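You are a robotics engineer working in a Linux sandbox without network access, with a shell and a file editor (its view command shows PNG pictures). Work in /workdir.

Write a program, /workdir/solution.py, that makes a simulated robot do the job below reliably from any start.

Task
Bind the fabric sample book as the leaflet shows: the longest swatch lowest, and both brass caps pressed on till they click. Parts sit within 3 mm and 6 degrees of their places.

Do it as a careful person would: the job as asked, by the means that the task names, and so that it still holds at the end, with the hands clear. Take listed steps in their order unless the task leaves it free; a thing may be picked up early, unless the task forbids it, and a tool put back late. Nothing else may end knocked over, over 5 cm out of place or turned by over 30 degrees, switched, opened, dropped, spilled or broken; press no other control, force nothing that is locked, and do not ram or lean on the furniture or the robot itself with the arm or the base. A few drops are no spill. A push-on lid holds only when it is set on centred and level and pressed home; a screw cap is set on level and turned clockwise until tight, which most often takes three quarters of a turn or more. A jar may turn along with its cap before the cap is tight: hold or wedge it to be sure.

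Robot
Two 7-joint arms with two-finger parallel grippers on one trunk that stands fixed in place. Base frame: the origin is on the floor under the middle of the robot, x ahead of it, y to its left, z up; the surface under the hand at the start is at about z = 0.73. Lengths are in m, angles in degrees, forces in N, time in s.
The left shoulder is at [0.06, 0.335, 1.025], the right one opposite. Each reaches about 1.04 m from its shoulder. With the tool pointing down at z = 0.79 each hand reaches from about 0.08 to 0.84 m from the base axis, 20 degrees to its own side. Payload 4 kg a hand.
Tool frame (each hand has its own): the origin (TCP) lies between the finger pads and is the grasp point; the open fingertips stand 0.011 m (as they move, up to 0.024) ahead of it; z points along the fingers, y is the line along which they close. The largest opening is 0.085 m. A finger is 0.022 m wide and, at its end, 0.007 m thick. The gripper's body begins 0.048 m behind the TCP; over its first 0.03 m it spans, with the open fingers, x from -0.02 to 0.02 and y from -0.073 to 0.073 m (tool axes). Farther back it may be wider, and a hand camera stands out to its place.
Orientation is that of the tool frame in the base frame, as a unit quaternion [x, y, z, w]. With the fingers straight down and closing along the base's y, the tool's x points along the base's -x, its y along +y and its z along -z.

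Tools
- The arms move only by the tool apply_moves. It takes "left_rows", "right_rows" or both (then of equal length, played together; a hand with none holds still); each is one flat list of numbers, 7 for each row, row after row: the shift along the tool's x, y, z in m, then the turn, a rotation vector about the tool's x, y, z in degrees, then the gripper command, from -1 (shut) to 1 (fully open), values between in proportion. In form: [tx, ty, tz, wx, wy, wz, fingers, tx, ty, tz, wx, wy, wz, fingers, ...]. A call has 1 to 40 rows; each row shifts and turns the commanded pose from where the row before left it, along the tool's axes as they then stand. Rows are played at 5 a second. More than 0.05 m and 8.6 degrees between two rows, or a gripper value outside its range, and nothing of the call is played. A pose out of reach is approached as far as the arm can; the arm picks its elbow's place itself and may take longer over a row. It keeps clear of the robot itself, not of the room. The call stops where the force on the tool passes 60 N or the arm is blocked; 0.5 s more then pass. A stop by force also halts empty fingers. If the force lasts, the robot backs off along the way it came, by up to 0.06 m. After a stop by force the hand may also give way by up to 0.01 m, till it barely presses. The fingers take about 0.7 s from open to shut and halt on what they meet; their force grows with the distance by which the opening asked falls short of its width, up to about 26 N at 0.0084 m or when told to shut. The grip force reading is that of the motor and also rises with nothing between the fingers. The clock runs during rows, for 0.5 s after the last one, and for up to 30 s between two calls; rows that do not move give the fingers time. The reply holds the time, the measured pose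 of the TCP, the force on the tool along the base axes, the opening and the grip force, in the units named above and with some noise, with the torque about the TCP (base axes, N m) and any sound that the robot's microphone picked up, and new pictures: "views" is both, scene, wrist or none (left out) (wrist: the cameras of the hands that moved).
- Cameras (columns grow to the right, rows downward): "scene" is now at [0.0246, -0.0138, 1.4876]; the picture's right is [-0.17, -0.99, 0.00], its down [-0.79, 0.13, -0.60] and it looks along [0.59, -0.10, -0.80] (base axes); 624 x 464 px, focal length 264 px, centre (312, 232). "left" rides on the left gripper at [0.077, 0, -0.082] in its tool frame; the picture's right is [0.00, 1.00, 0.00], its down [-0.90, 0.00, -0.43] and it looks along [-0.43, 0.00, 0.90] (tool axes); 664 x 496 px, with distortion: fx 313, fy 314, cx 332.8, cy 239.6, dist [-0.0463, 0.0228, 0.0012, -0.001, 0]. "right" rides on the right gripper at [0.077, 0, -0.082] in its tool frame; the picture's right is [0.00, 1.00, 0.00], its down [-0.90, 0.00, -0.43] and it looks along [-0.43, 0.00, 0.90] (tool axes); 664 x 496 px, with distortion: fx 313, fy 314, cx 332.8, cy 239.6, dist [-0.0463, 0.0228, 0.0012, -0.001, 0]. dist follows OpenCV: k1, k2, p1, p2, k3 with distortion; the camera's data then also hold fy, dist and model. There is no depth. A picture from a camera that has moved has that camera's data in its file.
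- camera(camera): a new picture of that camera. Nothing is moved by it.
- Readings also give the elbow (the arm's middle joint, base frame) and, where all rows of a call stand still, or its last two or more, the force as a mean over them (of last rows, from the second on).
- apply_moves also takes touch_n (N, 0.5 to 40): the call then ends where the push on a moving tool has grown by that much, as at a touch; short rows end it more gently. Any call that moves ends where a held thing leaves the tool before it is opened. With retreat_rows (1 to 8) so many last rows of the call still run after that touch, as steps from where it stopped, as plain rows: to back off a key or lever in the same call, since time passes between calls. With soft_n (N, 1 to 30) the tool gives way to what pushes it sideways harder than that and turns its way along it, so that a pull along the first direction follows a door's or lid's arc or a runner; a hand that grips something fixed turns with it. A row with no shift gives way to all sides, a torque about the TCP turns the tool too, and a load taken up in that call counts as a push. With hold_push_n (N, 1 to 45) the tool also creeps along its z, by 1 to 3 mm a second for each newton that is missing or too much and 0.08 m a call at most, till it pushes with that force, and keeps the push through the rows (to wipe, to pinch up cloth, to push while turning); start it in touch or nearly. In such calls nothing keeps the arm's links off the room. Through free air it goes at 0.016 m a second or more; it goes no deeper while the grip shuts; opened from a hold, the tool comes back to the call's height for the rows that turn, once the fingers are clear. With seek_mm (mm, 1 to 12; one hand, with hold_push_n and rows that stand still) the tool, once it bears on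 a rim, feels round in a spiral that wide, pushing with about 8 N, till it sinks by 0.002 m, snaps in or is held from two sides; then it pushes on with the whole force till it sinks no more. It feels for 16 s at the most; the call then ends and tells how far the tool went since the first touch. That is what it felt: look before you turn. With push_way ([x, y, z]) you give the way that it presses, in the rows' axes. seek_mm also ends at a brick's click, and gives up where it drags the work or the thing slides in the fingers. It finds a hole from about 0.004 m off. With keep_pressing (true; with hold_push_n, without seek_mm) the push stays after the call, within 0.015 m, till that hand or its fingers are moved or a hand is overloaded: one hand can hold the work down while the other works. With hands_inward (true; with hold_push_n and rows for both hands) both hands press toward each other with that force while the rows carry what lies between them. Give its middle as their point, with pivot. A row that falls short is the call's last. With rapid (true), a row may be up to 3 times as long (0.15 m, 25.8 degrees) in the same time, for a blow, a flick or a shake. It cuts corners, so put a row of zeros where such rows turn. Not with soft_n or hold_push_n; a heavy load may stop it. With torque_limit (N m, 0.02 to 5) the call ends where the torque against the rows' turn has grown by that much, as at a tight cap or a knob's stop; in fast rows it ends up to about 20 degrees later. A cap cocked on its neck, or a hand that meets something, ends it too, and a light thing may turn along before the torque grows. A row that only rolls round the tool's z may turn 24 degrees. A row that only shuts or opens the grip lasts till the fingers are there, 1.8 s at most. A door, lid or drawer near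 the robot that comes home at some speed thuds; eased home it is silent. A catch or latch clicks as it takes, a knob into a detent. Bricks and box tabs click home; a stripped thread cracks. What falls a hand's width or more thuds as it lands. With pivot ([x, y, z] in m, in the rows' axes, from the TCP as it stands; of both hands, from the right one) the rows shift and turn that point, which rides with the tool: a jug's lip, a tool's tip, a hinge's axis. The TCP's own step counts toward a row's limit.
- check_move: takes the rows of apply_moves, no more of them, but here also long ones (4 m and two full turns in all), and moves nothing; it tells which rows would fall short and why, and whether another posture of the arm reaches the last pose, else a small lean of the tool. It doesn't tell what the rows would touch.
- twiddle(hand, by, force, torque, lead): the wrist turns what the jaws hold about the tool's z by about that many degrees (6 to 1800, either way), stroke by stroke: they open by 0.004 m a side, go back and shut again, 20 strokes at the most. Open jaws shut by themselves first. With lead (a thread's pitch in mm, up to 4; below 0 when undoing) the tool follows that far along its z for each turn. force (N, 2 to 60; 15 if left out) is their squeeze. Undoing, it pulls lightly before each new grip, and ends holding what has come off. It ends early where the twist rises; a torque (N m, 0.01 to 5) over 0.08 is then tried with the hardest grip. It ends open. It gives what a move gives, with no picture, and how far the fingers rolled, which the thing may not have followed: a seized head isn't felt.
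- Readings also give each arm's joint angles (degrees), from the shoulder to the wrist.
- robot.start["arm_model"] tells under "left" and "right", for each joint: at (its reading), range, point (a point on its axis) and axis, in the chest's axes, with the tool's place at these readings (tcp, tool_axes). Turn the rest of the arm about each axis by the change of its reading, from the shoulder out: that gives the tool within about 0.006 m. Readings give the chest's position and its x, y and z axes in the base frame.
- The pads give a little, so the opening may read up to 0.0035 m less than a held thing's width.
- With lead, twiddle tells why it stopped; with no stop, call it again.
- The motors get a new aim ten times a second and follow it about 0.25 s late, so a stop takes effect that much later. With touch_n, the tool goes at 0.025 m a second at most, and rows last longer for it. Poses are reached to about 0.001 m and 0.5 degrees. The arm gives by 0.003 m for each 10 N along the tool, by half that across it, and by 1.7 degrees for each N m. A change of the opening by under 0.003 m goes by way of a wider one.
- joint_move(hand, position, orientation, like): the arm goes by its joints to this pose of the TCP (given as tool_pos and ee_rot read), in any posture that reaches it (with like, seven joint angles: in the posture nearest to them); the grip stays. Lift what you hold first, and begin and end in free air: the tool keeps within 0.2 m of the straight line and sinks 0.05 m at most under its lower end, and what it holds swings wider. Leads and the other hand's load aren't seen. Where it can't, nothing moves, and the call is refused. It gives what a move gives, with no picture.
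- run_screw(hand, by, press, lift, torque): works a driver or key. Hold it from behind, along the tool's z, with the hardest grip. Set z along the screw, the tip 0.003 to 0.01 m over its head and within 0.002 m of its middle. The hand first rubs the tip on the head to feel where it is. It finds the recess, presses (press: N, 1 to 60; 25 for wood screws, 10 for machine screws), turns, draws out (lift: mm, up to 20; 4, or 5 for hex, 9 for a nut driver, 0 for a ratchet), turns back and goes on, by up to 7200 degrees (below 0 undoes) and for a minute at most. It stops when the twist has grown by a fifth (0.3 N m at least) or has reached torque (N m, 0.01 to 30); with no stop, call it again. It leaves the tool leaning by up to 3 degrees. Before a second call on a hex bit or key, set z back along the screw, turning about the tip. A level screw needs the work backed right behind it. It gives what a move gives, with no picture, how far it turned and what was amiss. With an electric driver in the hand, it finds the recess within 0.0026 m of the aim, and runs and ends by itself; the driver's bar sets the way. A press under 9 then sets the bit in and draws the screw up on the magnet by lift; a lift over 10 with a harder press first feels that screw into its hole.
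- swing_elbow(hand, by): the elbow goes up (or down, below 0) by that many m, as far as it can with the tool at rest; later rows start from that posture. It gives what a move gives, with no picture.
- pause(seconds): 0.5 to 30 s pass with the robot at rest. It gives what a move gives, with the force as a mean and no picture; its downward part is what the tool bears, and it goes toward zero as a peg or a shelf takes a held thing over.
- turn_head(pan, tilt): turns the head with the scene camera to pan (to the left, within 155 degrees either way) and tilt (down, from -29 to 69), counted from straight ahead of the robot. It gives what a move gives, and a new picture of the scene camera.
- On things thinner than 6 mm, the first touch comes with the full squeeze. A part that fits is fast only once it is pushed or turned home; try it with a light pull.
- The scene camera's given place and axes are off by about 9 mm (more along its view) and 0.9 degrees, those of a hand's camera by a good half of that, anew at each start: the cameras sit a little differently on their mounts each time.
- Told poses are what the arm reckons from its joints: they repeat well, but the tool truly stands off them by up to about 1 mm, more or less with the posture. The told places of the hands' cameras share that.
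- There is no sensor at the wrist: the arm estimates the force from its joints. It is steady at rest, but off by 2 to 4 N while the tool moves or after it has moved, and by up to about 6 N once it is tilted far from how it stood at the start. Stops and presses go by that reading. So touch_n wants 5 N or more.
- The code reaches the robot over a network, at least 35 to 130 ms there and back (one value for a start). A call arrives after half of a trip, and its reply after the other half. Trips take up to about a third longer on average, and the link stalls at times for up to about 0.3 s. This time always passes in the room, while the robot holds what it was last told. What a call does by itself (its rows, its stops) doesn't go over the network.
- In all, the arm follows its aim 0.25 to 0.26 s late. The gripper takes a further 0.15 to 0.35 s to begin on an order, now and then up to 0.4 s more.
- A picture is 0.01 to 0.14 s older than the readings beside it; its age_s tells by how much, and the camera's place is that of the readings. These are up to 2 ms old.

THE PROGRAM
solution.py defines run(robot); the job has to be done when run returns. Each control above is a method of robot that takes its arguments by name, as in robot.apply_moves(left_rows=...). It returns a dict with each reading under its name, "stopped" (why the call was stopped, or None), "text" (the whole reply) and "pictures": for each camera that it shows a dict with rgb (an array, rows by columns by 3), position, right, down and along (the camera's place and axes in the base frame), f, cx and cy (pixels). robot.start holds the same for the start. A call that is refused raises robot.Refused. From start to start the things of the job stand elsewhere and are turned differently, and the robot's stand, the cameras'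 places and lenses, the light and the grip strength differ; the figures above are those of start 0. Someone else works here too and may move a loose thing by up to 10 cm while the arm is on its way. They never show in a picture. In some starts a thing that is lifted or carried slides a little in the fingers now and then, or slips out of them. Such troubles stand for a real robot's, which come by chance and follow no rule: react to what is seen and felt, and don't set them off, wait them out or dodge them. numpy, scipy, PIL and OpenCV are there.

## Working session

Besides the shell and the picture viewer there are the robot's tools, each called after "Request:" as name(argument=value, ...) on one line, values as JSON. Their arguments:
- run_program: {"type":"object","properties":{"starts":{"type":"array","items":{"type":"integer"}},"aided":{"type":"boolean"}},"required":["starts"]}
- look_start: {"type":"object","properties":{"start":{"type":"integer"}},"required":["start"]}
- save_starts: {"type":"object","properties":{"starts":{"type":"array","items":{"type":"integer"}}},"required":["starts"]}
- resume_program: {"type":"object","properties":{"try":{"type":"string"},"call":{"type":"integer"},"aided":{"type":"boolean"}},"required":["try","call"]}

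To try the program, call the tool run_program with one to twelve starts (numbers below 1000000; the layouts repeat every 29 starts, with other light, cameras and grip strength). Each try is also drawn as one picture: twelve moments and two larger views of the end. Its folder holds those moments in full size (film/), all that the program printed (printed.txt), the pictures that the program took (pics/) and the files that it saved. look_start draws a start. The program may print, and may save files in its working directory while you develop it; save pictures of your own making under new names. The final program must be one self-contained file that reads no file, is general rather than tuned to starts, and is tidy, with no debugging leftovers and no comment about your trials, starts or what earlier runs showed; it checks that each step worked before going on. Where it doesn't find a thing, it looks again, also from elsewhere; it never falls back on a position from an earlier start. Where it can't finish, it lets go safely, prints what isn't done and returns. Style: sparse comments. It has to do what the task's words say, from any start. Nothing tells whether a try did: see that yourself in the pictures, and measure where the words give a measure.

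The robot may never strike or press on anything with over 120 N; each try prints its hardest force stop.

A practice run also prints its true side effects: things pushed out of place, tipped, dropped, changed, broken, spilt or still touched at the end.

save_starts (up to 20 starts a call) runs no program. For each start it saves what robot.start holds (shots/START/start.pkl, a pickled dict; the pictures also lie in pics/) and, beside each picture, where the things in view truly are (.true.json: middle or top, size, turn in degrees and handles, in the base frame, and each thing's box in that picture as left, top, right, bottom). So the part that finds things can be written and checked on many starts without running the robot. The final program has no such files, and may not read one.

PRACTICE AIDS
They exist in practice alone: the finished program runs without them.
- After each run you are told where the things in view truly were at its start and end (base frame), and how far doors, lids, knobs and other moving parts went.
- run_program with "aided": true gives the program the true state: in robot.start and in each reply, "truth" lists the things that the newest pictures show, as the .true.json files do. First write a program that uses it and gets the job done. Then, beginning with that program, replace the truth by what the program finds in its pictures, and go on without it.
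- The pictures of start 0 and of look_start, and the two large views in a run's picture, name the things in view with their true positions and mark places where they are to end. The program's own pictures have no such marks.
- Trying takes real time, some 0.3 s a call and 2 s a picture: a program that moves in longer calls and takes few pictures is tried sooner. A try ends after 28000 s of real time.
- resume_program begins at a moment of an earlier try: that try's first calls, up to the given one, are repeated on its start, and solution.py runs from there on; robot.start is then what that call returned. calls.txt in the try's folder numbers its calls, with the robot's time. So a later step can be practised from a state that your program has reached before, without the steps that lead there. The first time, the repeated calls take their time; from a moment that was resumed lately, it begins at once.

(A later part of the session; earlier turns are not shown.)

```bash
cd /workdir && cat src/d_find.py src/e_know.py
```

```text
def hole_pixel(view, point):
    """The middle of the dark hole near this point of a header, or None."""
    pixel, radius = view.project(point), HOLE_RADIUS / view.pixel_size(point)
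    steps = np.arange(-2.0, 2.01, 0.1) * radius
    offsets = np.stack(np.meshgrid(steps, steps), -1)
    distance = np.linalg.norm(offsets, axis=2) / radius
    for _ in range(3):
        if view.read(view.clear, pixel + offsets).min() < 0.99:
            return None
        light = view.read(view.rgb, pixel + offsets).mean(2)
        white, dark = np.median(light[distance > 1.6]), np.percentile(light[distance < 1.0], 60)
        if dark > 0.8 * white:
            return None
        weight = np.clip((0.88 * white - light) / (0.88 * white - dark), 0, 1) * (distance < 1.7)
        pixel = pixel + (weight[..., None] * offsets).sum((0, 1)) / weight.sum()
    return pixel


def card_colours(view, pose):
    card = np.vstack([grid((-9, 9), (-20, -12, -4, 4, 12, 20), [4.5]), grid([0], (-6, 0, 6), [4.5])])
    return view.look_up(view.colour, carry(pose, card * MM))


def cloth_colours(view, pose):
    """The colours of lengthwise strips of the fabric next to the header."""
    points = carry(pose, grid(np.arange(-40, -17, 2.2), np.arange(-18, 19, 3), [4.5]) * MM).reshape(-1, 13, 3)
    pixels = view.project(points)
    colours, seen = view.read(view.colour, pixels), view.read(view.clear, pixels) > 0.99
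    return np.array([np.median(colours[seen[:, k], k], 0) for k in range(13) if seen[:, k].sum() > 3])


def is_even(view, pose):
    """Whether a plain card and a plain cloth lie where the pose says; shadows may fall on them."""
    card, cloth = card_colours(view, pose), cloth_colours(view, pose)
    if len(card) < 8 or len(cloth) < 5 or np.ptp(np.percentile(card.mean(1), (10, 90))) > 0.55:
        return False
    return all(np.percentile(np.ptp(colours - np.median(colours, 0), axis=1), 85) < 0.17 for colours in (card, cloth))


def tint_names(view, pose):
    """The swatches whose tint comes into question at this pose, the likeliest first."""
    card, cloth = card_colours(view, pose), cloth_colours(view, pose)
    if len(card) < 4 or len(cloth) < 3:
        return []
    misses = np.median(cloth, 0) - np.median(card, 0) - np.array([plate.tint for plate in SWATCHES])
    shade = misses.mean(1)
    misses = np.hypot(np.linalg.norm(misses - shade[:, None], axis=1), 0.4 * shade)
    return [SWATCHES[index] for index in np.argsort(misses) if misses[index] < min(0.6, 1.6 * misses.min())]


def ends_there(view, pose, plate):
    """Whether the fabric ends at the plate's length; None if that place is out of sight."""
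    line = grid([plate.back], np.linspace(-0.02, 0.02, 11), [plate.high / 2])
    inside, outside = (view.project(carry(pose, line + [step, 0, 0])) for step in (4.5 * MM, -4.5 * MM))
    seen = np.minimum(view.read(view.clear, inside), view.read(view.clear, outside)) > 0.99
    if seen.sum() < 6:
        return None
    inside, outside = view.read(view.colour, inside)[seen], view.read(view.colour, outside)[seen]
    return np.median(np.abs(inside - outside).max(1)) > 0.13


def hole_pairs(view, table):
    """Points on the lines of sight to two dark holes that may belong to one header."""
    plan = Plan(view, table + REST_HEIGHT + 2 * MM, MM)
    light = cv2.GaussianBlur(plan.colour.mean(2), (0, 0), 1.0)
    ring = plan.ring(light, 7 * MM, 12)
    score = (1.5 * ring.min(0) - 0.5 * ring.max(0) - light) * cv2.erode(plan.clear, np.ones((11, 11), np.uint8))
    holes = []
    for point, _ in plan.peaks(score, 0.08, 9 * MM, 60):
        pixel = hole_pixel(view, point)
        if pixel is not None:
            slope = (view.project(point + MM * np.eye(3)[:2]) - view.project(point)).T
            holes.append(point + MM * np.r_[np.linalg.solve(slope, pixel - view.project(point)), 0])
    return [pair for pair in itertools.combinations(holes, 2) if 0.5 < np.linalg.norm(pair[0] - pair[1]) / HOLE_PITCH < 1.5]


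def header_poses(view, table, pair, roll, pitch):
    """The poses with this roll and pitch whose holes lie on the two lines of sight."""
    heights = table + np.arange(-0.02, 0.075, 0.5 * MM)[:, None]
    rise = HOLE_PITCH / 2 * np.sin(np.radians(roll))
    one, other = view.raised(pair[0], heights + rise), view.raised(pair[1], heights - rise)
    misses = np.abs(np.linalg.norm(one - other, axis=1) - HOLE_PITCH)
    best = np.argmin(np.maximum(misses, 0.025 * HOLE_PITCH) + 1e-4 * np.abs(heights[:, 0] - pair[0][2]))
    if misses[best] > 0.03 * HOLE_PITCH:
        return []
    yaw = np.degrees(np.arctan2(*(one - other)[best, 1::-1])) - 90
    pose = frame((one + other)[best] / 2, turn=Rotation.from_euler("ZXY", [yaw, roll, pitch], degrees=True))
    return [pose @ frame(-UP * 2 * MM, turn) for turn in (0, 180)]


def dark_rectangles(view, plate, height, most=6):
    """Poses at which the plate's outline lies on edges that are darker inside, best first."""
    cell = 1.5 * MM
    plan = Plan(view, height, cell)
    light = cv2.GaussianBlur(plan.colour[..., 1], (0, 0), 0.7)
    clear = cv2.erode(plan.clear, np.ones((5, 5), np.uint8)).astype(np.float32)
    slopes = [cv2.Sobel(light, cv2.CV_32F, *order, scale=0.25) for order in ((1, 0), (0, 1))]
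    length, width = (plate.front - plate.back) / cell, 2 * plate.half / cell
    size = light.shape[::-1]
    best, best_yaw = np.zeros_like(light), np.zeros_like(light)
    for yaw in np.arange(0, 180, 2.0 if plate is BOARD else 5.0):
        turn = cv2.getRotationMatrix2D((size[0] / 2, size[1] / 2), yaw, 1.0)
        cos, sin = np.cos(np.radians(yaw)), np.sin(np.radians(yaw))
        seen = cv2.warpAffine(clear, turn, size)
        sides = []
        for slope, axis, half, box in ((cos * slopes[0] + sin * slopes[1], 1, length / 2, (1, int(width - 3) | 1)),
                                       (cos * slopes[1] - sin * slopes[0], 0, width / 2, (int(length - 3) | 1, 1))):
            slope = cv2.warpAffine(slope.astype(np.float32), turn, size)
            for sign in (1, -1):
                edge = np.clip(sign * slope / 0.15, -0.5, 1) * seen + 0.25 * (1 - seen)
                edge = cv2.dilate(cv2.blur(edge, box), np.ones((3, 3), np.uint8))
                sides.append(np.roll(edge, -sign * int(round(half)), axis))
        score = cv2.warpAffine(0.6 * np.mean(sides, 0) + 0.4 * np.min(sides, 0), turn, size, flags=cv2.WARP_INVERSE_MAP)
        best_yaw[score > best] = yaw
        best = np.maximum(best, score)
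    poses = []
    for point, _ in plan.peaks(cv2.GaussianBlur(best, (0, 0), 0.8), 0.3, 15 * MM, most):
        column, row = np.round((point[:2] - plan.corner) / cell).astype(int)
        poses.append(frame(point - UP * plate.high, best_yaw[row, column]))
    return poses


def walnut_share(view, pose, plate):
    """The share of the plate that has the dull red-brown of the board and the bar; the board's middle may be covered."""
    rim = plate.half - 4 * MM
    shares = []
    for ys in [(-rim, rim)] + [(-5 * MM, 5 * MM)] * (plate is BAR):
        points = grid(np.linspace(plate.back + 4 * MM, plate.front - 4 * MM, 9), ys, [plate.high])
        red, yellow = -np.diff(view.look_up(view.colour, carry(pose, points)) - view.white, axis=1).T
        if len(red) > 3:
            shares.append(np.mean((red - yellow > 0.03) & (red - yellow < 0.35) & (red > 0.1) & (red < 0.6)))
    return min(shares, default=0.0)


def cap_colours(view, pose):
    inside = np.vstack([circle(radius * MM, 12) + UP * z * MM for radius in (0, 2, 4, 5.5) for z in (3, 6, 9, 11)])
    return view.look_up(view.colour, carry(pose, inside)) - view.white


def is_brass(view, pose):
    """Tells a real cap from the paler ones drawn on the leaflet."""
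    colours = cap_colours(view, pose)
    return len(colours) > 20 and np.percentile(colours[:, 1] - colours[:, 2], 90) > 0.78


def is_glossy(view, pose):
    """Tells a cap from a patch of yellow cloth."""
    light = cap_colours(view, pose).mean(1)
    return len(light) > 20 and np.ptp(np.percentile(light, (5, 95))) > 0.42


def shows_bore(view, pose):
    """From -1 to 1: whether the dark bore is there, if a cap at this pose turns its mouth to the camera."""
    facing = -pose[:3, 2] @ (view.eye - pose[:3, 3]) / np.linalg.norm(view.eye - pose[:3, 3])
    bore, rim = (view.look_up(view.colour, carry(pose, circle(radius * MM, 12))) for radius in (1.6, 5.5))
    if facing < 0.3 or min(len(bore), len(rim)) < 9:
        return 0.0
    return float(np.clip((np.percentile(rim[:, 0], 25) - np.percentile(bore[:, 0], 25)) / 0.12 - 1, -1, 1))


def cap_guesses(view, table):
    """Places of brass blobs of a cap's size that stand free."""
    plan = Plan(view, table + 8 * MM, 1.5 * MM)
    filled = cv2.morphologyEx(plan.brass, cv2.MORPH_CLOSE, np.ones((5, 5), np.uint8))
    core = cv2.GaussianBlur(np.minimum(filled, np.median(plan.brass) + 0.7), (0, 0), 3.0)
    around = np.sort(plan.ring(cv2.GaussianBlur(plan.brass, (0, 0), 1.0), 15 * MM, 16), 0)[-4]
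    score = (core - around) * cv2.erode(plan.clear, np.ones((9, 9), np.uint8))
    return [(point - UP * 8 * MM, value) for point, value in plan.peaks(score, 0.2, 18 * MM, 8)]


def outline_of(part):
    return brass_outline(CAP_SHAPE) if part is CAP else plate_outline(part)


def looks_like(view, pose, part):
    """Whether the colours at this pose may be the part's."""
    if part in SWATCHES:
        return part in tint_names(view, pose)
    return part is CAP or walnut_share(view, pose, part) > 0.55


def is_right_length(view, pose, part):
    """A swatch whose end is hidden has to be plain from its tint."""
    if part not in SWATCHES:
        return True
    ends = ends_there(view, pose, part)
    return tint_names(view, pose) == [part] if ends is None else ends


def refit(view, part, guesses, sigma, known=False):
    """The best fit of the part near one of the guesses, or None. The earlier guesses are the likelier."""
    best, needed = None, 0.55
    for guess, reaches in [(guesses[0], (1.5, 1, 1))] + [(guess, (4, 2.5, 1.5, 1)) for guess in guesses]:
        found = fit([outline_of(part)], guess, [view], sigma, reaches)
        if found.score > needed and found.count > 15 \
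                and (known or looks_like(view, found.pose, part) and is_right_length(view, found.pose, part)):
            best, needed = found, found.score + 0.04
            if best.score > 0.9:
                break
    return best


def see_swatches(view, table):
    """All swatches in the view that lie about level, as (part, fit)."""
    found = []
    for pair in hole_pairs(view, table):
        fits = [(plate, refit(view, plate, [pose], slack(3, 5, 3, 3)))
                for pose in header_poses(view, table, pair, 0, 0) if is_even(view, pose) for plate in tint_names(view, pose)]
        fits = [(plate, result) for plate, result in fits if result and result.score > 0.7]
        found += sorted(fits, key=lambda item: item[1].score ** 2 * item[1].count)[-1:]
    return found


def likeliest(view, part, guesses, table, sigma):
    """The best fit from the most promising of many guesses."""
    guesses = [pose for pose in guesses if carry(pose, corners_of(part))[:, 2].min() > table - 8 * MM
               and looks_like(view, pose, part)]
    rough = sorted((fit([outline_of(part)], pose, [view], sigma, (4, 2)) for pose in guesses), key=lambda result: -result.score)
    return refit(view, part, [result.pose for result in rough[:5]], sigma) if rough else None


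def see_fallen_swatch(view, table, plate):
    """The swatch, at whatever slant it lies, or None."""
    slants = list(itertools.product(range(-72, 73, 12), range(-36, 37, 12)))
    guesses = [pose for pair in hole_pairs(view, table) for slant in slants for pose in header_poses(view, table, pair, *slant)]
    found = likeliest(view, plate, [pose for pose in guesses if is_even(view, pose)], table, slack(3, 4, 6, 4))
    return found if found and found.score > 0.7 else None


def see_bar(view, table):
    """The bar, or None. Its shadow may draw a first guess aside, and a slant shows only faintly."""
    guesses = [pose @ frame(shift) for pose in dark_rectangles(view, BAR, table + REST_HEIGHT + BAR.high / 2)
               if walnut_share(view, pose, BAR) > 0.3 for shift in grid(*[(0, -0.006, 0.006)] * 2, [BAR.high / 2])]
    found = likeliest(view, BAR, guesses, table, slack(3, 6, 0.5, 4))
    if not found or found.score < 0.7:
        turns = [frame(turn=Rotation.from_rotvec(slant, degrees=True)) for slant in circle(20, 8)]
        slanted = likeliest(view, BAR, [pose @ turn for pose in guesses for turn in turns], table, slack(3, 6, 5, 4))
        if slanted and slanted.score > (found.score + 0.15 if found else 0.7):
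            found = slanted
    return found if found and found.score > 0.6 and found.count > 28 else None


def fit_posts(view, board, capped=()):
    """The board's pose from its two posts, or None."""
    seat = UP * sum(part.high for part in LAYERS)
    outlines = [brass_outline(CAP_SHAPE, hole + seat) if index in capped else post_outline(hole)
                for index, hole in enumerate(HOLES)]
    for shift in sorted(grid(*[(0, -0.005, 0.005)] * 2, [0]), key=np.linalg.norm):
        result = fit(outlines, shifted(board, shift), [view], slack(3, 0.3, 0.1, 3))
        if result.score > 0.7 and result.count > 24:
            return result
    return None


def see_boards(view, table, capped=()):
    found = []
    for pose in dark_rectangles(view, BOARD, table - BOARD.low, 3):
        for turn in (0, 180):
            guess = pose @ frame(yaw=turn) @ frame((-(BOARD.front + BOARD.back) / 2, 0, 0))
            result = fit([plate_outline(BOARD)], guess, [view], slack(3, 1, 0.3, 2))
            if result.score > 0.45 and result.count > 45 and looks_like(view, result.pose, BOARD):
                posts = fit_posts(view, result.pose, capped)
                if posts:
                    found.append(Fit(frame(posts.pose[:3, 3], yaw_of(result.pose)), result.score, result.count))
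    return found


def cap_poses(middle):
    """The ways in which a cap may lie: upright, upside down, or on its side."""
    turns = [(0, 0), (0, 180)] + [(yaw, -90) for yaw in range(0, 360, 30)]
    return [frame(middle, turn=Rotation.from_euler("ZY", turn, degrees=True)) @ frame(-UP * CAP.high / 2) for turn in turns]


def see_caps(view, table, any_way=False):
    caps = []
    for point, _ in cap_guesses(view, table):
        if is_brass(view, frame(point)):
            found = refit(view, CAP, [frame(point)], slack(3, 0.5, 1, 1))
            if any_way and not (found and found.score > 0.9):
                found = likeliest(view, CAP, cap_poses(middle_of(CAP, frame(point))), table, slack(3, 8, 3, 10))
            if found and found.score > 0.77 and found.count > 20 and is_brass(view, found.pose):
                caps.append(found)
    return caps


def crossing(lines):
    """The point where most of these lines of sight, each an eye and a point, meet; or None."""
    eyes = np.array([eye for eye, _ in lines])
    ways = np.array([(point - eye) / np.linalg.norm(point - eye) for eye, point in lines])
    across = np.eye(3) - ways[:, :, None] * ways[:, None]
    point = np.linalg.lstsq(across.sum(0), np.einsum("nij,nj->i", across, eyes), rcond=None)[0]
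    misses = np.linalg.norm(np.einsum("nij,nj->ni", across, point - eyes), axis=1)
    if misses.max() < 3.5 * MM:
        return point
    return crossing([line for line, miss in zip(lines, misses) if miss < misses.max()]) if len(lines) > 2 else None


def see_strayed_cap(views, near, table):
    """The pose of the cap near this point, from views of several sides; or None."""
    def merit(pose):
        fits = [fit([outline_of(CAP)], pose, [view], slack(2, 0.5, 1, 2), (2.5, 1.2, 1)) for view in views]
        return np.mean([found.score + 0.3 * shows_bore(view, found.pose) for view, found in zip(views, fits)])

    lines = []
    for view in views:
        points = [view.raised(point + UP * 8 * MM, near[2]) for point, _ in cap_guesses(view, table) if is_brass(view, frame(point))]
        points = sorted((point for point in points if np.linalg.norm(point - near) < 0.03), key=lambda p: np.linalg.norm(p - near))
        lines += [(view.eye, point) for point in points[:1]]
    middle = crossing(lines) if len(lines) > 1 else None
    if middle is None or not -2 * MM < middle[2] - table < CLEAR_HEIGHT:
        return None
    poses = [fit([outline_of(CAP)], pose, views, slack(3, 4, 8, 10), (3, 2, 1.5, 1.5)).pose
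             for sunk in (0, 5 * MM) for pose in cap_poses(middle - UP * sunk)]
    best = max(poses, key=merit)
    if merit(best) < 0.75 or not any(is_glossy(view, best) for view in views):
        return None
    return best if tilt_of(best) > 10 else frame(middle_of(CAP, best) - UP * CAP.high / 2)


def see_leaflet(view, table, near):
    """How far ahead the white leaflet's foot stands, looking on from this point of the wooden table; or None."""
    for x in near[0] + np.arange(0.012, 0.08, MM):
        line = grid([x], near[1] + np.linspace(-0.12, 0.12, 25), [table])
        yellow = view.look_up(view.brass, line) - view.white[1] + view.white[2]
        if len(yellow) < 12:
            return None
        if np.median(yellow) < 0.13:
            return x
    return None


def leaflet_at(foot, table):
    return LEAFLET, frame([foot, 0, table], turn=Rotation.from_euler("y", -LEAFLET_SLANT, degrees=True))


def rests_under(homes):
    """The rests and their ribs as solids, from the poses of the layers that lie on them."""
    solids, left = [], dict(homes)
    while left:
        pose = next(iter(left.values()))
        mates = {part: inverse(pose) @ place for part, place in left.items() if abs((inverse(pose) @ place)[1, 3]) < 1.5 * ROW_PITCH}
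        ends = np.vstack([carry(place, grid((part.back, part.front), [0], [0])) for part, place in mates.items()])
        rest = pose @ frame((ends.min(0) + ends.max(0)) * [0.5, 0.5, 0])
        solids += [(REST, rest)] + [(RIBS, rest @ frame([0, side * ROW_PITCH / 2, 0])) for side in (1, -1)]
        left = {part: place for part, place in left.items() if part not in mates}
    return solids


def steadied(view, part, found, likely, tilt):
    """The fit at the likely pose's height, unless the free one is clearly better: depth shows only faintly."""
    steady = fit([outline_of(part)], likely, [view], slack(3, 0.02, tilt, 2), (2.5, 1.5, 1))
    return steady if steady.score > found.score - 0.08 else found


def levelled(view, part, found, levels):
    """The fit's pose without its small errors, if the part lies flat on one of these levels."""
    height = min(levels, key=lambda level: abs(level - found.pose[2, 3]))
    flat, above = frame(view.raised(found.pose[:3, 3], height), yaw_of(found.pose)), found.pose[2, 3] - height
    if tilt_of(found.pose) > 4 or abs(above) > 7 * MM:
        return found.pose
    if above < 3 * MM or (part is BAR and steadied(view, part, found, flat, 0.02) is not found):
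        return flat
    return found.pose
```

```bash
cd /workdir && cat src/f_hand.py src/g_plan.py
```

```text
class Trouble(Exception):
    """A step did not work out."""


class Stuck(Trouble):
    """An arm fell short of its goal."""


def attitude(heading, lean, roll=0.0):
    """Fingers down and leaning toward the heading; the camera is on the heading's side."""
    return Rotation.from_euler("ZYX", [heading, -lean, 180 + roll], degrees=True)


class Hand:
    def __init__(self, robot, side):
        self.robot, self.side = robot, side
        self.outward = 1 if side == "left" else -1
        self.shoulder = np.array([0.06, 0.335 * self.outward, robot.start["chest position"][2]])
        self.note(robot.start)
        self.load, self.held = None, None
        self.opening = self.width
        self.posture = self.joints[:6] + [0.0]
        self.mount, self.white, self.table = np.zeros(6), np.zeros(3), NOMINAL_TABLE
        self.camera = inverse(self.pose) @ self.view(robot.start).pose
        self.heard, self.lag = [], 0.0

    def note(self, reply):
        self.pose = frame(reply[self.side + "_tool_pos"], turn=Rotation.from_quat(reply[self.side + "_ee_rot"]))
        self.width = reply[self.side + "_gripper_width"]
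        self.joints = [float(angle) for angle in reply[self.side + "_joint angles"]]

    def angles(self, pose):
        """Heading, lean and roll, with the heading counted within the wrist's range."""
        heading, pitch, roll = (rotation(pose) * attitude(0, 0).inv()).as_euler("ZYX", degrees=True)
        middle = -35 * self.outward
        return np.array([middle + wrap(heading - middle), -pitch, roll])

    def strain(self, pose):
        """Zero for a pose within easy reach, over 1 for one out of reach."""
        stretch = np.linalg.norm(carry(pose, [0, 0, -0.3095]) - self.shoulder)
        twist = abs(self.angles(pose)[0] + 35 * self.outward)
        return max(0.0, (stretch - 0.68) / 0.045, (0.36 - stretch) / 0.06, (twist - 140) / 25)

    def lowest(self, pose):
        """The height of the lowest corner of the fingers and of their load."""
        points = fingertips(min(self.opening, self.width))
        if self.load:
            points = np.vstack([points, carry(self.held, corners_of(self.load))])
        return carry(pose, points)[:, 2].min()

    def call(self, control, **arguments):
        try:
            reply = control(**arguments)
        except self.robot.Refused as refusal:
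            raise Stuck(f"a move was refused: {refusal}") from refusal
        self.note(reply)
        self.heard += re.findall(r"snap|click|pop", " ".join(re.findall(r"heard:.*", reply["text"])))
        if self.load and not self.grips(self.load):
            name, self.load = self.load.name, None
            raise Trouble(f"the {name} slipped out of the fingers")
        return reply

    def order(self, rows):
        fingers = np.clip(2 * self.opening / 0.085 - 1, -1, 1)
        return {self.side + "_rows": [float(value) for row in rows for value in (*row, fingers)]}

    def play(self, rows, **options):
        """Plays the rows and tells whether they were stopped."""
        return any(self.call(self.robot.apply_moves, **self.order(rows[first:first + 40]), **options)["stopped"]
                   for first in range(0, len(rows), 40))

    def grips(self, part):
        return self.width > max(2 * part.half - 3 * MM, 0.008)

    def rows_to(self, goal, stride, turn):
        aim = shifted(self.pose, -UP * self.lag)
        start, end = self.angles(aim), self.angles(goal)
        count = int(max(gap(aim, goal) / stride, np.abs(end - start).sum() / turn)) + 1
        way = [frame(aim[:3, 3] + share * (goal - aim)[:3, 3], turn=attitude(*(start + share * (end - start))))
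               for share in np.linspace(0, 1, count + 1)]
        steps = [inverse(before) @ after for before, after in zip(way, way[1:])]
        return [np.r_[step[:3, 3], np.degrees(rotation(step).as_rotvec())] for step in steps]

    def reaches(self, goal):
        """Whether the arm gets there from its present posture."""
        text = self.robot.check_move(**self.order(self.rows_to(goal, 0.08, 20)))["text"]
        return all(float(way) < 5 * MM and float(turn) < 4 for way, turn in re.findall(r"short by ([\d.]+) m and ([\d.]+) deg", text))

    def step(self, goal, stride=0.04, wait=1, **options):
        rows, self.lag = self.rows_to(goal, stride, 8), 0.0
        return self.play(rows + [np.zeros(6)] * wait, **options)

    def move(self, goal, within=4 * MM, stride=0.04):
        """Goes to the pose through free air, and corrects until it is there."""
        for _ in range(4):
            stopped = self.step(goal, stride)
            if not stopped and gap(self.pose, goal) < within and angle_between(self.pose, goal) < within / MM:
                return
            if stopped:
                break
        if gap(self.pose, goal) > 5 * MM or angle_between(self.pose, goal) > 4:
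            raise Stuck(f"the {self.side} arm did not get where it should")

    def feel(self, goal, force=6):
        """Goes down toward the pose until it touches; gives how far it stayed short."""
        stopped = self.step(goal, 0.02, 0, touch_n=force)
        short = self.pose[2, 3] - goal[2, 3]
        self.lag = short if short > 1 * MM and not stopped else 0.0
        return short

    def wriggle(self):
        rim = np.vstack([np.zeros(3), circle(1.2 * MM, 6), [1.2 * MM, 0, 0], np.zeros(3)])
        self.play([np.r_[step, 0, 0, 0] for step in np.diff(rim, axis=0) @ self.pose[:3, :3]])

    def press(self, force):
        down = self.pose[:3, :3].T @ -UP
        self.play([np.zeros(6)] * 10, hold_push_n=force, push_way=[float(value) for value in down])

    def set_fingers(self, opening):
        self.opening = opening
        self.play([np.zeros(6)])

    def let_go(self, opening):
        self.load = None
        self.set_fingers(opening)

    def above(self, pose):
        """The pose, raised if need be till the fingers and their load clear the posts."""
        return shifted(pose, UP * max(self.table + CLEAR_HEIGHT - self.lowest(pose), 0))

    def rise(self):
        if gap(self.above(self.pose), self.pose) > 3 * MM:
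            self.move(self.above(self.pose), stride=0.02)

    def travel(self, goal, opening=None, within=4 * MM):
        """Goes over the goal at a clear height, from an easy posture if need be."""
        self.rise()
        if opening is not None and not self.load:
            self.opening = opening
        goal, wrist_flipped = self.above(goal), self.joints[5] * np.sign(self.posture[5]) < -25
        if wrist_flipped and not self.load or not self.reaches(goal):
            self.unwind()
            if not self.reaches(goal):
                raise Stuck(f"the {self.side} arm cannot reach that far")
        self.move(goal, within)

    def home(self):
        return frame([0.42, 0.40 * self.outward, self.table + 0.24], turn=attitude(0, 20))

    def park(self):
        if gap(self.pose, self.home()) > 0.02 or angle_between(self.pose, self.home()) > 10:
            self.travel(self.home(), within=0.01)

    def unwind(self):
        """Goes home by the joints, into the posture of the start; if that is refused, once more from over there."""
        home = self.home()
        for way in (shifted(self.pose, UP * max(home[2, 3] - self.pose[2, 3], 0)), home):
            self.step(way)
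            with contextlib.suppress(Stuck):
                return self.call(self.robot.joint_move, hand=self.side, position=home[:3, 3].tolist(),
                                 orientation=rotation(home).as_quat().tolist(), like=self.posture)
        return None

    def viewpoint(self, target, distance, heading, lean):
        """The tool's pose from which the camera looks at the target."""
        pose = frame(turn=attitude(heading, lean))
        return shifted(pose, target - carry(pose @ self.camera, [0, 0, distance]))

    def view(self, reply):
        return View(reply["pictures"][self.side], self.pose, self.width + (5 * MM if self.load else 0), self.mount, self.white)

    def look(self):
        return self.view(self.robot.camera(camera=self.side))

    def look_from(self, pose, opening):
        """The view from this pose, or None if the arm does not get there."""
        with contextlib.suppress(Stuck):
            if self.strain(pose) < 1:
                self.travel(pose, opening)
                return self.look()
        return None


Sight = namedtuple("Sight", "view pose pixels white")


def sight_headers(view, table):
    """The headers that the view shows from steeply above, with the pixels of their holes."""
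    sights = []
    for _, found in see_swatches(view, table):
        pixels = [hole_pixel(view, hole) for hole in carry(found.pose, HOLES + UP * SWATCHES[0].high)]
        steep = view.eye[2] - table > np.linalg.norm((view.eye - found.pose[:3, 3])[:2])
        if steep and all(pixel is not None for pixel in pixels):
            sights.append(Sight(view, found.pose, np.array(pixels), np.median(card_colours(view, found.pose), 0)))
    return sights


def calibrate(sights, table, doubt):
    """The camera's true mount, its white and the table's height, from headers seen in several views."""
    sightings, places = [], []
    for view, pose, pixels, _ in sights:
        same = [index for index, place in enumerate(places) if gap(place, pose) < 0.03 and angle_between(place, pose) < 20]
        places += [] if same else [pose]
        sightings.append((view, same[0] if same else len(places) - 1, pixels))
    if len(sightings) < len(places) + 8:
        return None

    def misses(trial):
        holes = [carry(frame([x, y, trial[6] + REST_HEIGHT + SWATCHES[0].high], np.degrees(yaw)), HOLES)
                 for x, y, yaw in trial[7:].reshape(-1, 3)]
        seen = [view.project(holes[index], view.mounted(trial[:6])) - pixels for view, index, pixels in sightings]
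        return np.r_[np.ravel(seen), 0.3 * trial[:6] / slack(8, 8, 1, 1), 0.3 * (trial[6] - table) / doubt]

    values = np.r_[np.zeros(6), table, np.ravel([[*pose[:2, 3], np.radians(yaw_of(pose))] for pose in places])]
    for loss in ("soft_l1", "cauchy"):
        result = least_squares(misses, values, loss=loss, f_scale=0.5, x_scale="jac", max_nfev=30)
        values = result.x
    if np.percentile(np.abs(result.fun), 75) > 0.7:
        return None
    return values[:6], np.median([sight.white for sight in sights], 0), values[6]


Grasp = namedtuple("Grasp", "hand part lying tool opening direct", defaults=[True])
# The costs from which a grasp is doubtful, and out of the question.
DOUBTFUL, HOPELESS = 12.0, 25.0
RUN_UP = 5 * MM


def hold(part, lean, back, depth):
    """The tool's pose in the part's frame: gripping that far behind its origin, and that far under it."""
    sin, cos = np.sin(np.radians(lean)), np.cos(np.radians(lean))
    lead = np.sign(sin) * min(17 * MM * abs(sin), 11 * MM * cos - 3.5 * MM)
    tip = frame([lead - back, 0, 11 * MM * abs(sin) - depth], turn=attitude(0, lean))
    return tip @ frame([0, 0, -finger_reach(2 * part.half)])


def poking(point, heading, lean):
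    """The tool's pose with the lowest edge of the shut fingers on the point."""
    turn = frame(turn=attitude(heading, lean))
    return shifted(turn, point - carry(turn, [-11 * MM * min(lean / 5, 0.9), 0, finger_reach(0)]))


def clearance(tool, opening, closed, obstacles):
    """How near the hand comes to the obstacles as it goes down to the pose and closes."""
    height = obstacles[:, 2] - carry(tool, fingertips(closed))[:, 2].min()
    distance = np.linalg.norm((obstacles - tool[:3, 3])[:, :2], axis=1)
    near = obstacles[(height > -3 * MM) & (distance < np.minimum(0.07 + 1.2 * height, 0.18))]
    between = [near + step * MM * tool[:3, 0] * [1, 1, 0] for step in (-2, 2)]
    swept = np.vstack([near - UP * rise * MM for rise in (0, 5, 11, 19, 30, 45)] + between + [tool[:3, 3] - UP])
    x, y, z = carry(inverse(tool), swept).T
    back = finger_reach(closed) - z
    half, thick = (np.interp(back, FINGER[:, 0], FINGER[:, k]) for k in (1, 2))
    # Heights are known better than places, so room under the fingertips counts for more.
    fingers = np.max([np.abs(x) - half, np.abs(y) - opening / 2 - thick, closed / 2 - np.abs(y), -back, -3 * back], 0)
    body = np.max([np.abs(x) - 0.022, np.abs(y) - 0.073, z + 0.048], 0)
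    wrist = np.maximum(np.hypot(x, y) - 0.045, z + 0.078)
    camera = np.linalg.norm([x - 0.077, y, z + 0.092], axis=0) - 0.033
    return float(np.min([fingers, body, wrist, camera]))


def crowding(tool, opening, closed, obstacles):
    room = clearance(tool, opening, closed, obstacles)
    return max(5 * MM - room, 0) / (1.5 * MM) + 9 * (room < 1.5 * MM) if room > -2.5 * MM else np.inf


def effort(hand, tool, tried=()):
    """A cost for the pose: low within easy reach of this arm, high where a grip has failed."""
    strain, heading = hand.strain(tool), hand.angles(tool)[0]
    failures = sum(gap(tool, other) < 8 * MM and angle_between(tool, other) < 30 for other in tried)
    return 3 * strain ** 2 + abs(heading) / 300 + abs(tool[1, 3] - hand.shoulder[1]) + 1.5 * failures if strain < 1 else np.inf


def roomiest(options, obstacles):
    """Of options that are a cost, a grasp and more, the best once its room is counted; or None."""
    best, least = None, HOPELESS
    for cost, grasp, *more in sorted(options, key=lambda option: option[0]):
        if cost < least:
            cost += crowding(grasp.tool, grasp.opening, 2 * grasp.part.half, obstacles)
            if cost < least:
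                best, least = (cost, grasp, *more), cost
    return best


def grasp_choices(part):
    """The turns about the vertical, the grip places and the openings that suit a part."""
    if part is CAP:
        return range(-180, 180, 20), np.array([0, 4, -4]) * MM, [30 * MM, 24 * MM]
    openings = 2 * part.half + np.array([16, 10, 6]) * MM
    if part is BAR:
        return (0, 180), np.array([0, 6, -6]) * MM, openings
    return [0], np.arange(-5 * MM, -part.back - 7 * MM, 10 * MM), openings


def rightings(part, pose):
    """Turns about the lower edge of a part that lies aslant, which bring the hand nearer to upright."""
    side, roll = np.sign(pose[2, 1]), abs(np.degrees(np.arcsin(np.clip(pose[2, 1], -1, 1))))
    edge = frame([0, -side * part.half, 0])
    return [(angle, edge @ frame(turn=Rotation.from_euler("x", -side * angle, degrees=True)) @ inverse(edge))
            for angle in (0, 10, 20) if angle < roll + 2]


def grips(part, lying):
    """Ways to hold the part: a cost, its pose, the tool's pose on it, the depth, and whether the grip suits the posts."""
    turns, backs, _ = grasp_choices(part)
    for turn, depth in itertools.product(turns, np.array([3, 0.5, -1.5] if part in SWATCHES else [-2] if part is CAP else [1, -2]) * MM):
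        pose = lying @ frame(yaw=turn)
        # A shallow grip on a swatch holds best with the fingers nearly upright, near its middle.
        best_lean, best_back = (10, -0.4 * (part.front + part.back)) if part in SWATCHES and depth < 1 * MM else (20, 15 * MM)
        for (angle, righting), lean, back in itertools.product(rightings(part, pose), (20, 27, 13, 34, 6, 41, 0, -10, -20), backs):
            cost = abs(back - best_back) / 0.04 + (back < 10 * MM) if part in SWATCHES else abs(back) / 0.005
            cost += abs(lean - best_lean) / 14 + angle / 15
            yield cost, pose, righting @ hold(part, lean, back, depth), depth, lean >= 0 and back < 70 * MM and angle == 0


def choose_grasp(hands, part, lying, seat, home, obstacles, tried):
    """The cost of the best grasp, and that grasp or None. An awkward one serves only to bring the part back home."""
    options = []
    for hand, (cost, pose, grip, depth, handy) in itertools.product(hands, grips(part, lying)):
        direct = handy and hand.strain(seat @ grip) < 1
        goal, tool = seat if direct else home, pose @ grip
        if goal is None or max(hand.strain(goal @ grip), hand.strain(tool)) >= 1:
            continue
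        _, lean, roll = hand.angles(tool)
        cost += (effort(hand, tool, tried) + 3 * hand.strain(goal @ grip) ** 2 + 1.5 * (not direct)
                 + max(abs(lean - 20) - 25, 0) / 5 + max(abs(roll) - 20, 0) / 10)
        for rank, opening in enumerate(grasp_choices(part)[2]):
            tips = carry(tool, np.vstack([fingertips(opening), fingertips(2 * part.half)]))
            lift = max(hand.table + 0.7 * MM - tips[:, 2].min(), 0)
            shallow = np.interp(part.high + depth - lift, np.array([0.5, 1.8, 3, 4.5, 9]) * MM, [HOPELESS, DOUBTFUL, 3.5, 1.5, 0])
            options.append((cost + 0.5 * rank + shallow, Grasp(hand, part, pose, shifted(tool, UP * lift), opening, direct)))
    return roomiest(options, obstacles) or (HOPELESS, None)


def choose_turnover(hands, lying, places, obstacles, tried):
    """A grip on a strayed cap, and the pose to let it go in at a free place, a step nearer to upright.

    A cap falls onto the nearest of its flat poses. One on its side is easiest to stand up with its mouth ahead.
    """
    mouth, middle = -lying[:3, 2], middle_of(CAP, lying)
    on_side = abs(mouth[2]) < 0.7
    footing = frame(middle - UP * CAP.half, np.degrees(np.arctan2(mouth[1], mouth[0])))
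    options = []
    for hand in hands:
        releases = [frame(place[:3, 3] + UP * 9 * MM, turn=attitude(heading, lean)) @ frame([0, 0, -0.021])
                    for place in places for heading in range(-180, 180, 30) for lean in range(-28, 60, 7)]
        costs = np.array([effort(hand, tool) + max(abs(hand.angles(tool)[1] - 12) - 25, 0) / 15 for tool in releases])
        costs += [crowding(tool, 22 * MM, 0, obstacles) if cost < np.inf else 0 for tool, cost in zip(releases, costs)]
        turns = np.array(releases)[:, :3, :3]
        for lean, turn, back, depth in itertools.product(range(-21, 50, 7), range(0, 360, 90 if on_side else 20),
                                                         np.array([0, 4, -4]) * MM, np.array([-1, -9.5]) * MM):
            if depth < -CAP.half and on_side and turn % 180 == 0:
                continue
            tool = footing @ frame(yaw=turn) @ hold(CAP, lean, back, depth)
            ahead, _, rise = (turns @ (tool[:3, :3].T @ mouth)).T
            slant = np.degrees(np.arcsin(np.clip(rise, -1, 1)))
            totals = costs + np.select([slant < -64, np.abs(slant) > 26], [(slant + 90) / 20, np.inf],
                                       np.abs(slant) / 20 + 4.5 + 2 * (1 - ahead))
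            best = np.argmin(totals)
            cost = totals[best] + effort(hand, tool, tried) + abs(lean - 14) / 30 + abs(back) / 0.006 - depth / 0.004
            pose = frame(turn=rotation(releases[best])) @ inverse(tool) @ lying
            pose = shifted(pose, carry(releases[best], [0, 0, 0.021]) - middle_of(CAP, pose))
            options += [(cost + 0.5 * rank, Grasp(hand, CAP, lying, tool, opening), pose)
                        for rank, opening in enumerate(grasp_choices(CAP)[2])]
    return roomiest(options, obstacles)


def slide_path(part, pose, way, solids, bounds):
    """The poses that the part takes when it slides this way along what it brushes, until it is stopped."""
    def straying(place):
        middle, margin = middle_of(part, place)[:2], [0.085 if part is BOARD else 0.02, 0.02]
        return np.max([bounds[0, :2] + margin - middle, middle + margin - bounds[1, :2]], initial=0)

    body = np.vstack([spread(part, 4 * MM, height, 1 * MM) for height in (part.low + 2 * MM, part.high - 1 * MM)])
    path, touching = [pose], are_inside(carry(pose, body), solids).sum()
    for _ in range(32):
        steps = [shifted(path[-1], (5 * way + aside * np.cross(UP, way)) * MM) for aside in (0, 1.5, -1.5)]
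        counts = [are_inside(carry(step, body), solids).sum() for step in steps]
        step = steps[np.argmin(counts)]
        if min(counts) > touching + 4 or straying(step) > straying(pose) + 2 * MM:
            break
        path.append(step)
    return path


def slides(part, pose, count, solids, bounds):
    """Ways in which the part can slide, each with several shifts along it."""
    for way in carry(frame(yaw=yaw_of(pose)), circle(1.0, count)):
        path = slide_path(part, pose, way, solids, bounds)
        for index in sorted({min(index, len(path) - 1) for index in (3, 5, 8, 12, 17, 24, 32)} - {0, 1}):
            yield way, (path[index] - pose)[:3, 3]


def book_slides(hands, board, others, bounds):
    """Ways to take the book by its posts and slide it."""
    for (_, shift), hand, turn, lean in itertools.product(slides(BOARD, board, 8, others, bounds), hands, (0, 180), (10, 25, 40)):
        tool = board @ frame(yaw=turn) @ hold(POSTS, lean, 0, -36 * MM)
        yield lean / 50, Grasp(hand, POSTS, board, tool, 2 * POSTS.half + 14 * MM), shift


def shoves(hands, part, pose, others, bounds):
    """Ways to push the part by an edge with shut fingers. Leaning fingers would ride up on what lies ahead of them."""
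    stances = [(0, 0)] + [(turn, lean) for turn in (90, -90, 180) for lean in (0, 15, 30)]
    for (way, shift), hand, (turn, lean) in itertools.product(slides(part, pose, 4, others, bounds), hands, stances):
        inward = np.round(way @ frame(yaw=yaw_of(pose))[:3, :3])
        edge = carry(pose, [(part.front + part.back) / 2, 0, 1.5 * MM] - inward * [(part.front - part.back) / 2, part.half, 0])
        tool = poking(edge, np.degrees(np.arctan2(way[1], way[0])) + turn, lean)
        tool = shifted(tool, -way * (((carry(tool, fingertips(0)) - edge) @ way).max() + RUN_UP))
        yield 1 + lean / 30, Grasp(hand, part, pose, tool, 0.0), shift


def choose_shift(options, obstacles, tried, cost_after):
    """The grasp and shift that best free a wedged part, or None. Where none frees it, a long one changes most."""
    best, least = None, 1.5 * HOPELESS
    for cost, grasp, shift in sorted(options, key=lambda option: np.linalg.norm(option[2])):
        before = [other.tool for other in tried if other and other.part is grasp.part]
        cost += effort(grasp.hand, grasp.tool, before) + effort(grasp.hand, shifted(grasp.tool, shift)) + 1.5 * len(before)
        if cost < least:
            cost += max(crowding(shifted(grasp.tool, share * shift), grasp.opening, grasp.opening / 2, obstacles[grasp.part])
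                        for share in (0, 0.5, 1))
        if cost < least:
            after = cost_after(grasp.part, *shift)
            cost += after + np.linalg.norm(shift) / (0.05 if after < HOPELESS else -0.05)
        if cost < least:
            best, least = (grasp, shift), cost
    return best
```

```bash
cd /workdir && sed -n 1,300p src/h_job.py
```

```text
class Binder:
    def __init__(self, robot):
        self.hands = [Hand(robot, "left"), Hand(robot, "right")]
        self.hand, self.calibrated = self.hands[0], []
        self.board = None
        self.lying, self.homes, self.places, self.mirages = {}, {}, [], []
        self.fixtures, self.bounds = [], np.outer([-np.inf, np.inf], [1, 1, 1])
        self.stack, self.capped, self.clicks = [], set(), 0
        self.grasp, self.tried, self.shifts, self.troubled = None, [], [], False

    def bind(self):
        self.survey()
        for part in LAYERS:
            self.insist(f"put the {part.name} on the posts", self.lay, part)
            self.stack.append(part)
        for index in range(len(HOLES)):
            self.insist("press a cap on till it clicks", self.cap, index)
        if self.heard("pop"):
            for index in range(len(HOLES)):
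                self.insist("press a loosened cap home", self.tighten, index)
        self.finish()

    def insist(self, what, step, subject):
        self.tried, self.shifts = [], []
        for attempt in range(10):
            try:
                return step(subject, attempt)
            except Trouble as trouble:
                print(f"Trying again to {what}: {trouble}.")
                self.troubled = True
                self.make_safe()
        raise Trouble(f"could not {what}")

    def heard(self, *sounds):
        return sum(sound in sounds for hand in self.hands for sound in hand.heard)

    def use(self, hand):
        for other in self.hands:
            if other is not hand:
                other.park()
        self.hand = hand
        return hand

    def finish(self):
        self.make_safe()
        with contextlib.suppress(Trouble):
            if self.board is not None:
                self.hand.travel(self.hand.viewpoint(self.board[:3, 3], 0.38, 0, 40), within=0.01)

    # Finding things

    def survey(self):
        for hand in self.hands:
            self.insist(f"make out the kit with the {hand.side} camera", self.prepare, hand)
        self.homes = {part: self.lying[part][0] for part in LAYERS if self.lying.get(part)}
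        if BAR in self.homes:
            self.homes[BAR] = frame(self.homes[BAR][:3, 3], wrap(yaw_of(self.homes[BAR]), 180))
        self.places = list(self.lying.get(CAP, []))
        kit = np.vstack([carry(pose, corners_of(part)) for part, pose in self.solids()])
        self.bounds = np.array([kit.min(0), kit.max(0)])
        self.fixtures = rests_under(self.homes) + [leaflet_at(self.bounds[1, 0] + 0.022, self.hand.table)]

    def prepare(self, hand, _):
        """Calibrates the hand's camera, and notes the things that it sees meanwhile."""
        self.use(hand).park()
        views, sights, solved = self.look_round(hand)
        self.adopt(hand, views, *solved)
        self.calibrated = self.hands[:self.hands.index(hand) + 1]
        table = self.touch_board(hand)
        board = self.board
        self.adopt(hand, views, *(calibrate(sights, table, 0.2 * MM) or solved))
        self.board = frame([*board[:2, 3], hand.table - BOARD.low], yaw_of(board))

    def look_round(self, hand):
        """Views the headers on this arm's side from enough directions to calibrate its camera."""
        views, sights = [], []
        for index, (heading, lean, distance) in enumerate(SURVEY + SURVEY):
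            headers = np.array([sight.pose[:3, 3] for sight in sights])
            if len(headers) > 1:
                side = headers[headers[:, 1] * hand.outward > (headers[:, 1] * hand.outward).max() - 0.12]
                middle = (side.min(0) + side.max(0)) / 2
            else:
                middle = np.array([0.6, (0.05, 0.2, -0.1)[index % 3] * hand.outward, hand.table])
            heading *= hand.outward
            view = hand.look_from(hand.viewpoint(carry(frame(middle, heading), [-0.06, 0, 0]), distance, heading, lean), 0.0)
            if view:
                views.append(view)
                sights += sight_headers(view, hand.table)
                solved = len(views) > 5 and calibrate(sights, hand.table, 5 * MM)
                if solved:
                    return views, sights, solved
        raise Trouble("the swatches were not found")

    def adopt(self, hand, views, mount, white, table):
        hand.mount, hand.white, hand.table = mount, white, table
        for view in views:
            view.white = white
            view.set_mount(mount)
            self.take_in(view, [BOARD, BAR, CAP] + SWATCHES)

    def touch_board(self, hand):
        """The table's height as this arm feels it on the empty board."""
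        felt = [hand.table]
        for _ in range(3):
            if self.board is None:
                self.search(BOARD)
            self.look_at_book()
            pose = self.pressing_pose(self.use(hand), carry(self.board, [-0.09, 0, 0]), 0)
            hand.travel(pose, 0.0)
            touched = hand.feel(shifted(pose, -UP * 8 * MM)) > 1.5 * MM
            height = hand.lowest(hand.pose) + BOARD.low
            hand.rise()
            if touched and min(abs(height - other) for other in felt) < 2.5 * MM:
                return height
            felt += [height] if touched else []
        return hand.table

    def take_in(self, view, parts):
        """Notes where the view shows these parts, and gives those that it shows."""
        table, seen = self.hand.table, []
        if BOARD in parts:
            for found in sorted(see_boards(view, table, self.capped), key=lambda item: item.score)[-1:]:
                self.board = found.pose
                seen.append(BOARD)
        sights = [(CAP, found) for found in see_caps(view, table, self.troubled)] if CAP in parts else []
        sights += [(BAR, see_bar(view, table))] if BAR in parts else []
        wanted = [part for part in parts if part in SWATCHES]
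        if wanted:
            sights += see_swatches(view, table)
        if len(wanted) == 1:
            sights.append((wanted[0], see_fallen_swatch(view, table, wanted[0])))
        for part, found in sorted((sight for sight in sights if sight[1]), key=lambda sight: sight[1].score):
            if part not in self.stack and not self.is_false(view, part, found.pose):
                self.remember(part, self.resting(view, part, found))
                seen.append(part)
        return seen

    def loose(self):
        return [(part, pose) for part, poses in self.lying.items() for pose in poses]

    def solids(self):
        """All known things of the kit, with their poses."""
        if self.board is None:
            return self.loose()
        layers = [(part, shifted(self.board, UP * level * SWATCHES[0].high)) for level, part in enumerate(self.stack)]
        caps = [(CAP, self.seat(index)) for index in self.capped]
        return self.loose() + [(BOARD, self.board), (POSTS, self.board)] + layers + caps

    def supports(self, part, pose):
        """The heights of the things that lie under the part's middle."""
        tops = []
        for other, place in self.solids():
            x, y, z = middle_of(part, inverse(place) @ pose)
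            if other is not part and other.back < x < other.front and abs(y) < other.half and z > other.high - 3 * MM:
                tops.append(place[2, 3] + other.high)
        return sorted(tops)

    def resting(self, view, part, found):
        """The pose of a part, made level unless it lies partly on the plate of a rest."""
        table = self.hand.table
        on_plate = are_inside(np.array([[*middle_of(part, found.pose)[:2], table + 1.5 * MM]]), self.fixtures)[0]
        levels = self.supports(part, found.pose)[-1:] or [table + on_plate * (REST.high - REST.low), table + REST_HEIGHT]
        pose = levelled(view, part, found, levels)
        sunk = are_inside(carry(pose, spread(part, 6 * MM, 2 * MM, 4 * MM)), self.fixtures).sum() > 3
        pose = found.pose if sunk else pose
        return shifted(pose, UP * max(table - carry(pose, corners_of(part))[:, 2].min(), 0))

    def is_false(self, view, part, pose):
        """Whether a sight is really one of the book, of the leaflet, or of something already found to be no cap."""
        if self.board is None or part in SWATCHES:
            return False
        if part is BAR:
            x, y, z = carry(inverse(self.board), pose[:3, 3])
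            return z < 0 and abs(y) < 0.02 and BOARD.back < x < BOARD.front
        others = [*carry(self.board, np.vstack([HOLES + UP * z for z in np.linspace(0, POST_HEIGHT, 7)])), *self.mirages]
        return pose[0, 3] > self.bounds[1, 0] + 0.05 \
            or min(np.linalg.norm(view.raised(middle_of(CAP, pose), other[2]) - other) for other in others) < 7 * MM

    def remember(self, part, pose):
        self.forget(part, pose)
        self.lying[part].insert(0, pose)

    def forget(self, part, pose):
        self.lying[part] = [other for other in self.lying.get(part, []) if part is CAP
                            and np.linalg.norm((middle_of(CAP, other) - middle_of(CAP, pose))[:2]) > 14 * MM]

    def search(self, part):
        """Looks for the part, first around the working hand, then over the whole bench."""
        here = carry(self.hand.pose, [0, 0, 0]) * [1, 1, 0]
        spots = [(here * [0, 1, 0] + [np.clip(here[0], 0.45, 0.70), 0, 0], 0.27)]
        spots += [(spot, 0.28) for spot in sorted(grid((0.47, 0.66), (-0.24, 0, 0.24), [0]), key=lambda s: np.linalg.norm(s - here))]
        for heading, lean in ((0, 25), (50, 20), (-50, 20)):
            for spot, distance in spots:
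                poses = [(hand, hand.viewpoint(spot + UP * hand.table, distance, heading, lean)) for hand in self.calibrated]
                hand, pose = min(poses, key=lambda item: item[0].strain(item[1]) + 0.5 * (item[0] is not self.hand))
                view = self.use(hand).look_from(pose, 0.085)
                if view and part in self.take_in(view, [part, BOARD]):
                    return
        self.mirages = []
        raise Trouble(f"the {part.name} was not found")

    def examine_cap(self, pose):
        """Looks at a strayed cap from several sides, to tell how high it lies and which way up."""
        middle, obstacles = middle_of(CAP, pose), self.obstacles()
        spots = [spot for spot in middle + EXAMINATION if spot[1] == middle[1] or self.bounds[0, 1] < spot[1] < self.bounds[1, 1]]
        rounds = []
        for hand in self.hands:
            poses = [hand.above(hand.viewpoint(spot, 0.17, 0, 25)) for spot in spots]
            rounds.append((hand, [pose for pose in poses if hand.strain(pose) < 1 and clearance(pose, 0.085, 0.085, obstacles) > 0]))
        hand, poses = max(rounds, key=lambda item: len(item[1]) + 0.5 * (item[0] is self.hand))
        views = [self.use(hand).look_from(viewpoint, 0.085) for viewpoint in poses]
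        found = see_strayed_cap([view for view in views if view], middle, hand.table)
        if found is None:
            self.mirages.append(middle)
        return found

    def find_posts(self, view, capped=None):
        found = fit_posts(view, self.board, self.capped if capped is None else capped)
        if found:
            tips = view.raised(carry(found.pose, UP * POST_HEIGHT), self.hand.table - BOARD.low + POST_HEIGHT)
            self.board = frame(tips - UP * POST_HEIGHT, yaw_of(found.pose))
        return found is not None

    def view_of(self, place):
        """A close view of this place from above."""
        target = carry(frame(place[:3, 3], yaw_of(place)), [-0.012, 0, 0.03])
        poses = [(hand, hand.viewpoint(target, 0.16, heading, lean))
                 for hand in self.calibrated for heading in (yaw_of(place), 0) for lean in (22, 32, 42)]
        hand, pose = min(poses, key=lambda item: 3 * item[0].strain(item[1]) + (item[0] is not self.hand))
        self.use(hand).travel(pose, 0.07)
        return hand.look()

    def look_at_book(self):
        """A view of the posts from above, wherever the board now is."""
        for _ in range(3):
            view = self.view_of(self.board)
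            if self.find_posts(view):
                return view
            if not self.take_in(view, [BOARD]):
                self.search(BOARD)
        raise Trouble("the posts were not found")

    # Picking up and putting down

    def seat(self, index=None):
        """Where the next layer, or the cap of this post, belongs."""
        return self.board @ frame(UP * sum(part.high for part in self.stack) + (0 if index is None else HOLES[index]))

    def obstacles(self):
        return top_points(self.solids() + self.fixtures)

    def plan(self, hands, part, pose, seat):
        home = self.homes.get(part)
        if home is not None and gap(home, pose) < 15 * MM and tilt_of(pose) < 5:
            home = None
        return choose_grasp(hands, part, pose, seat, home, self.obstacles(), self.tried)

    def locate(self, part):
        """Takes the next known pose of the part, after a search if need be. A fallen cap is stood up first."""
        for _ in range(8):
            if not self.lying.get(part):
                self.search(part)
            pose = self.lying[part][0]
            self.forget(part, pose)
            if part is CAP and self.troubled:
                pose = self.examine_cap(pose)
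                if pose is None:
                    continue
                self.forget(CAP, pose)
                if tilt_of(pose) > 30:
                    self.turn_over(pose)
                    continue
            return pose
        raise Trouble(f"the {part.name} could not be made ready to take")

    def turn_over(self, pose):
        places = [place for place in self.places if not self.supports(CAP, shifted(place, UP))
                  and all(gap(place, other) > 0.025 for other in self.lying[CAP])]
        choice = choose_turnover(self.hands, pose, places or [frame(pose[:3, 3])], self.obstacles(), self.tried)
        if choice is None:
            raise Trouble("the cap lies where no arm can take it")
        _, grasp, release = choice
        hand = self.go_over(grasp)
        self.grab(grasp)
        release = shifted(release, UP * (hand.table - carry(release, corners_of(CAP))[:, 2].min()))
        hand.travel(self.carrying(release))
        self.set_down(release)
        self.remember(CAP, release)

    def go_over(self, grasp):
        self.tried.append(grasp.tool)
        self.use(grasp.hand).travel(grasp.tool, grasp.opening)
        self.tried.pop()
        return grasp.hand

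    def confirm(self, view, part, pose):
        """The pose in which the view shows the part near the expected one, or None."""
        guesses = [shifted(pose, view.raised(pose[:3, 3], pose[2, 3] + rise) - pose[:3, 3])
                   for rise in ([0] if part is CAP else [0, 0.006, -0.006, 0.012, -0.012])]
        found = refit(view, part, guesses, slack(3, 0.5, 1, 1) if part is CAP else slack(3, 4, 1 if part is BAR else 4, 3))
```

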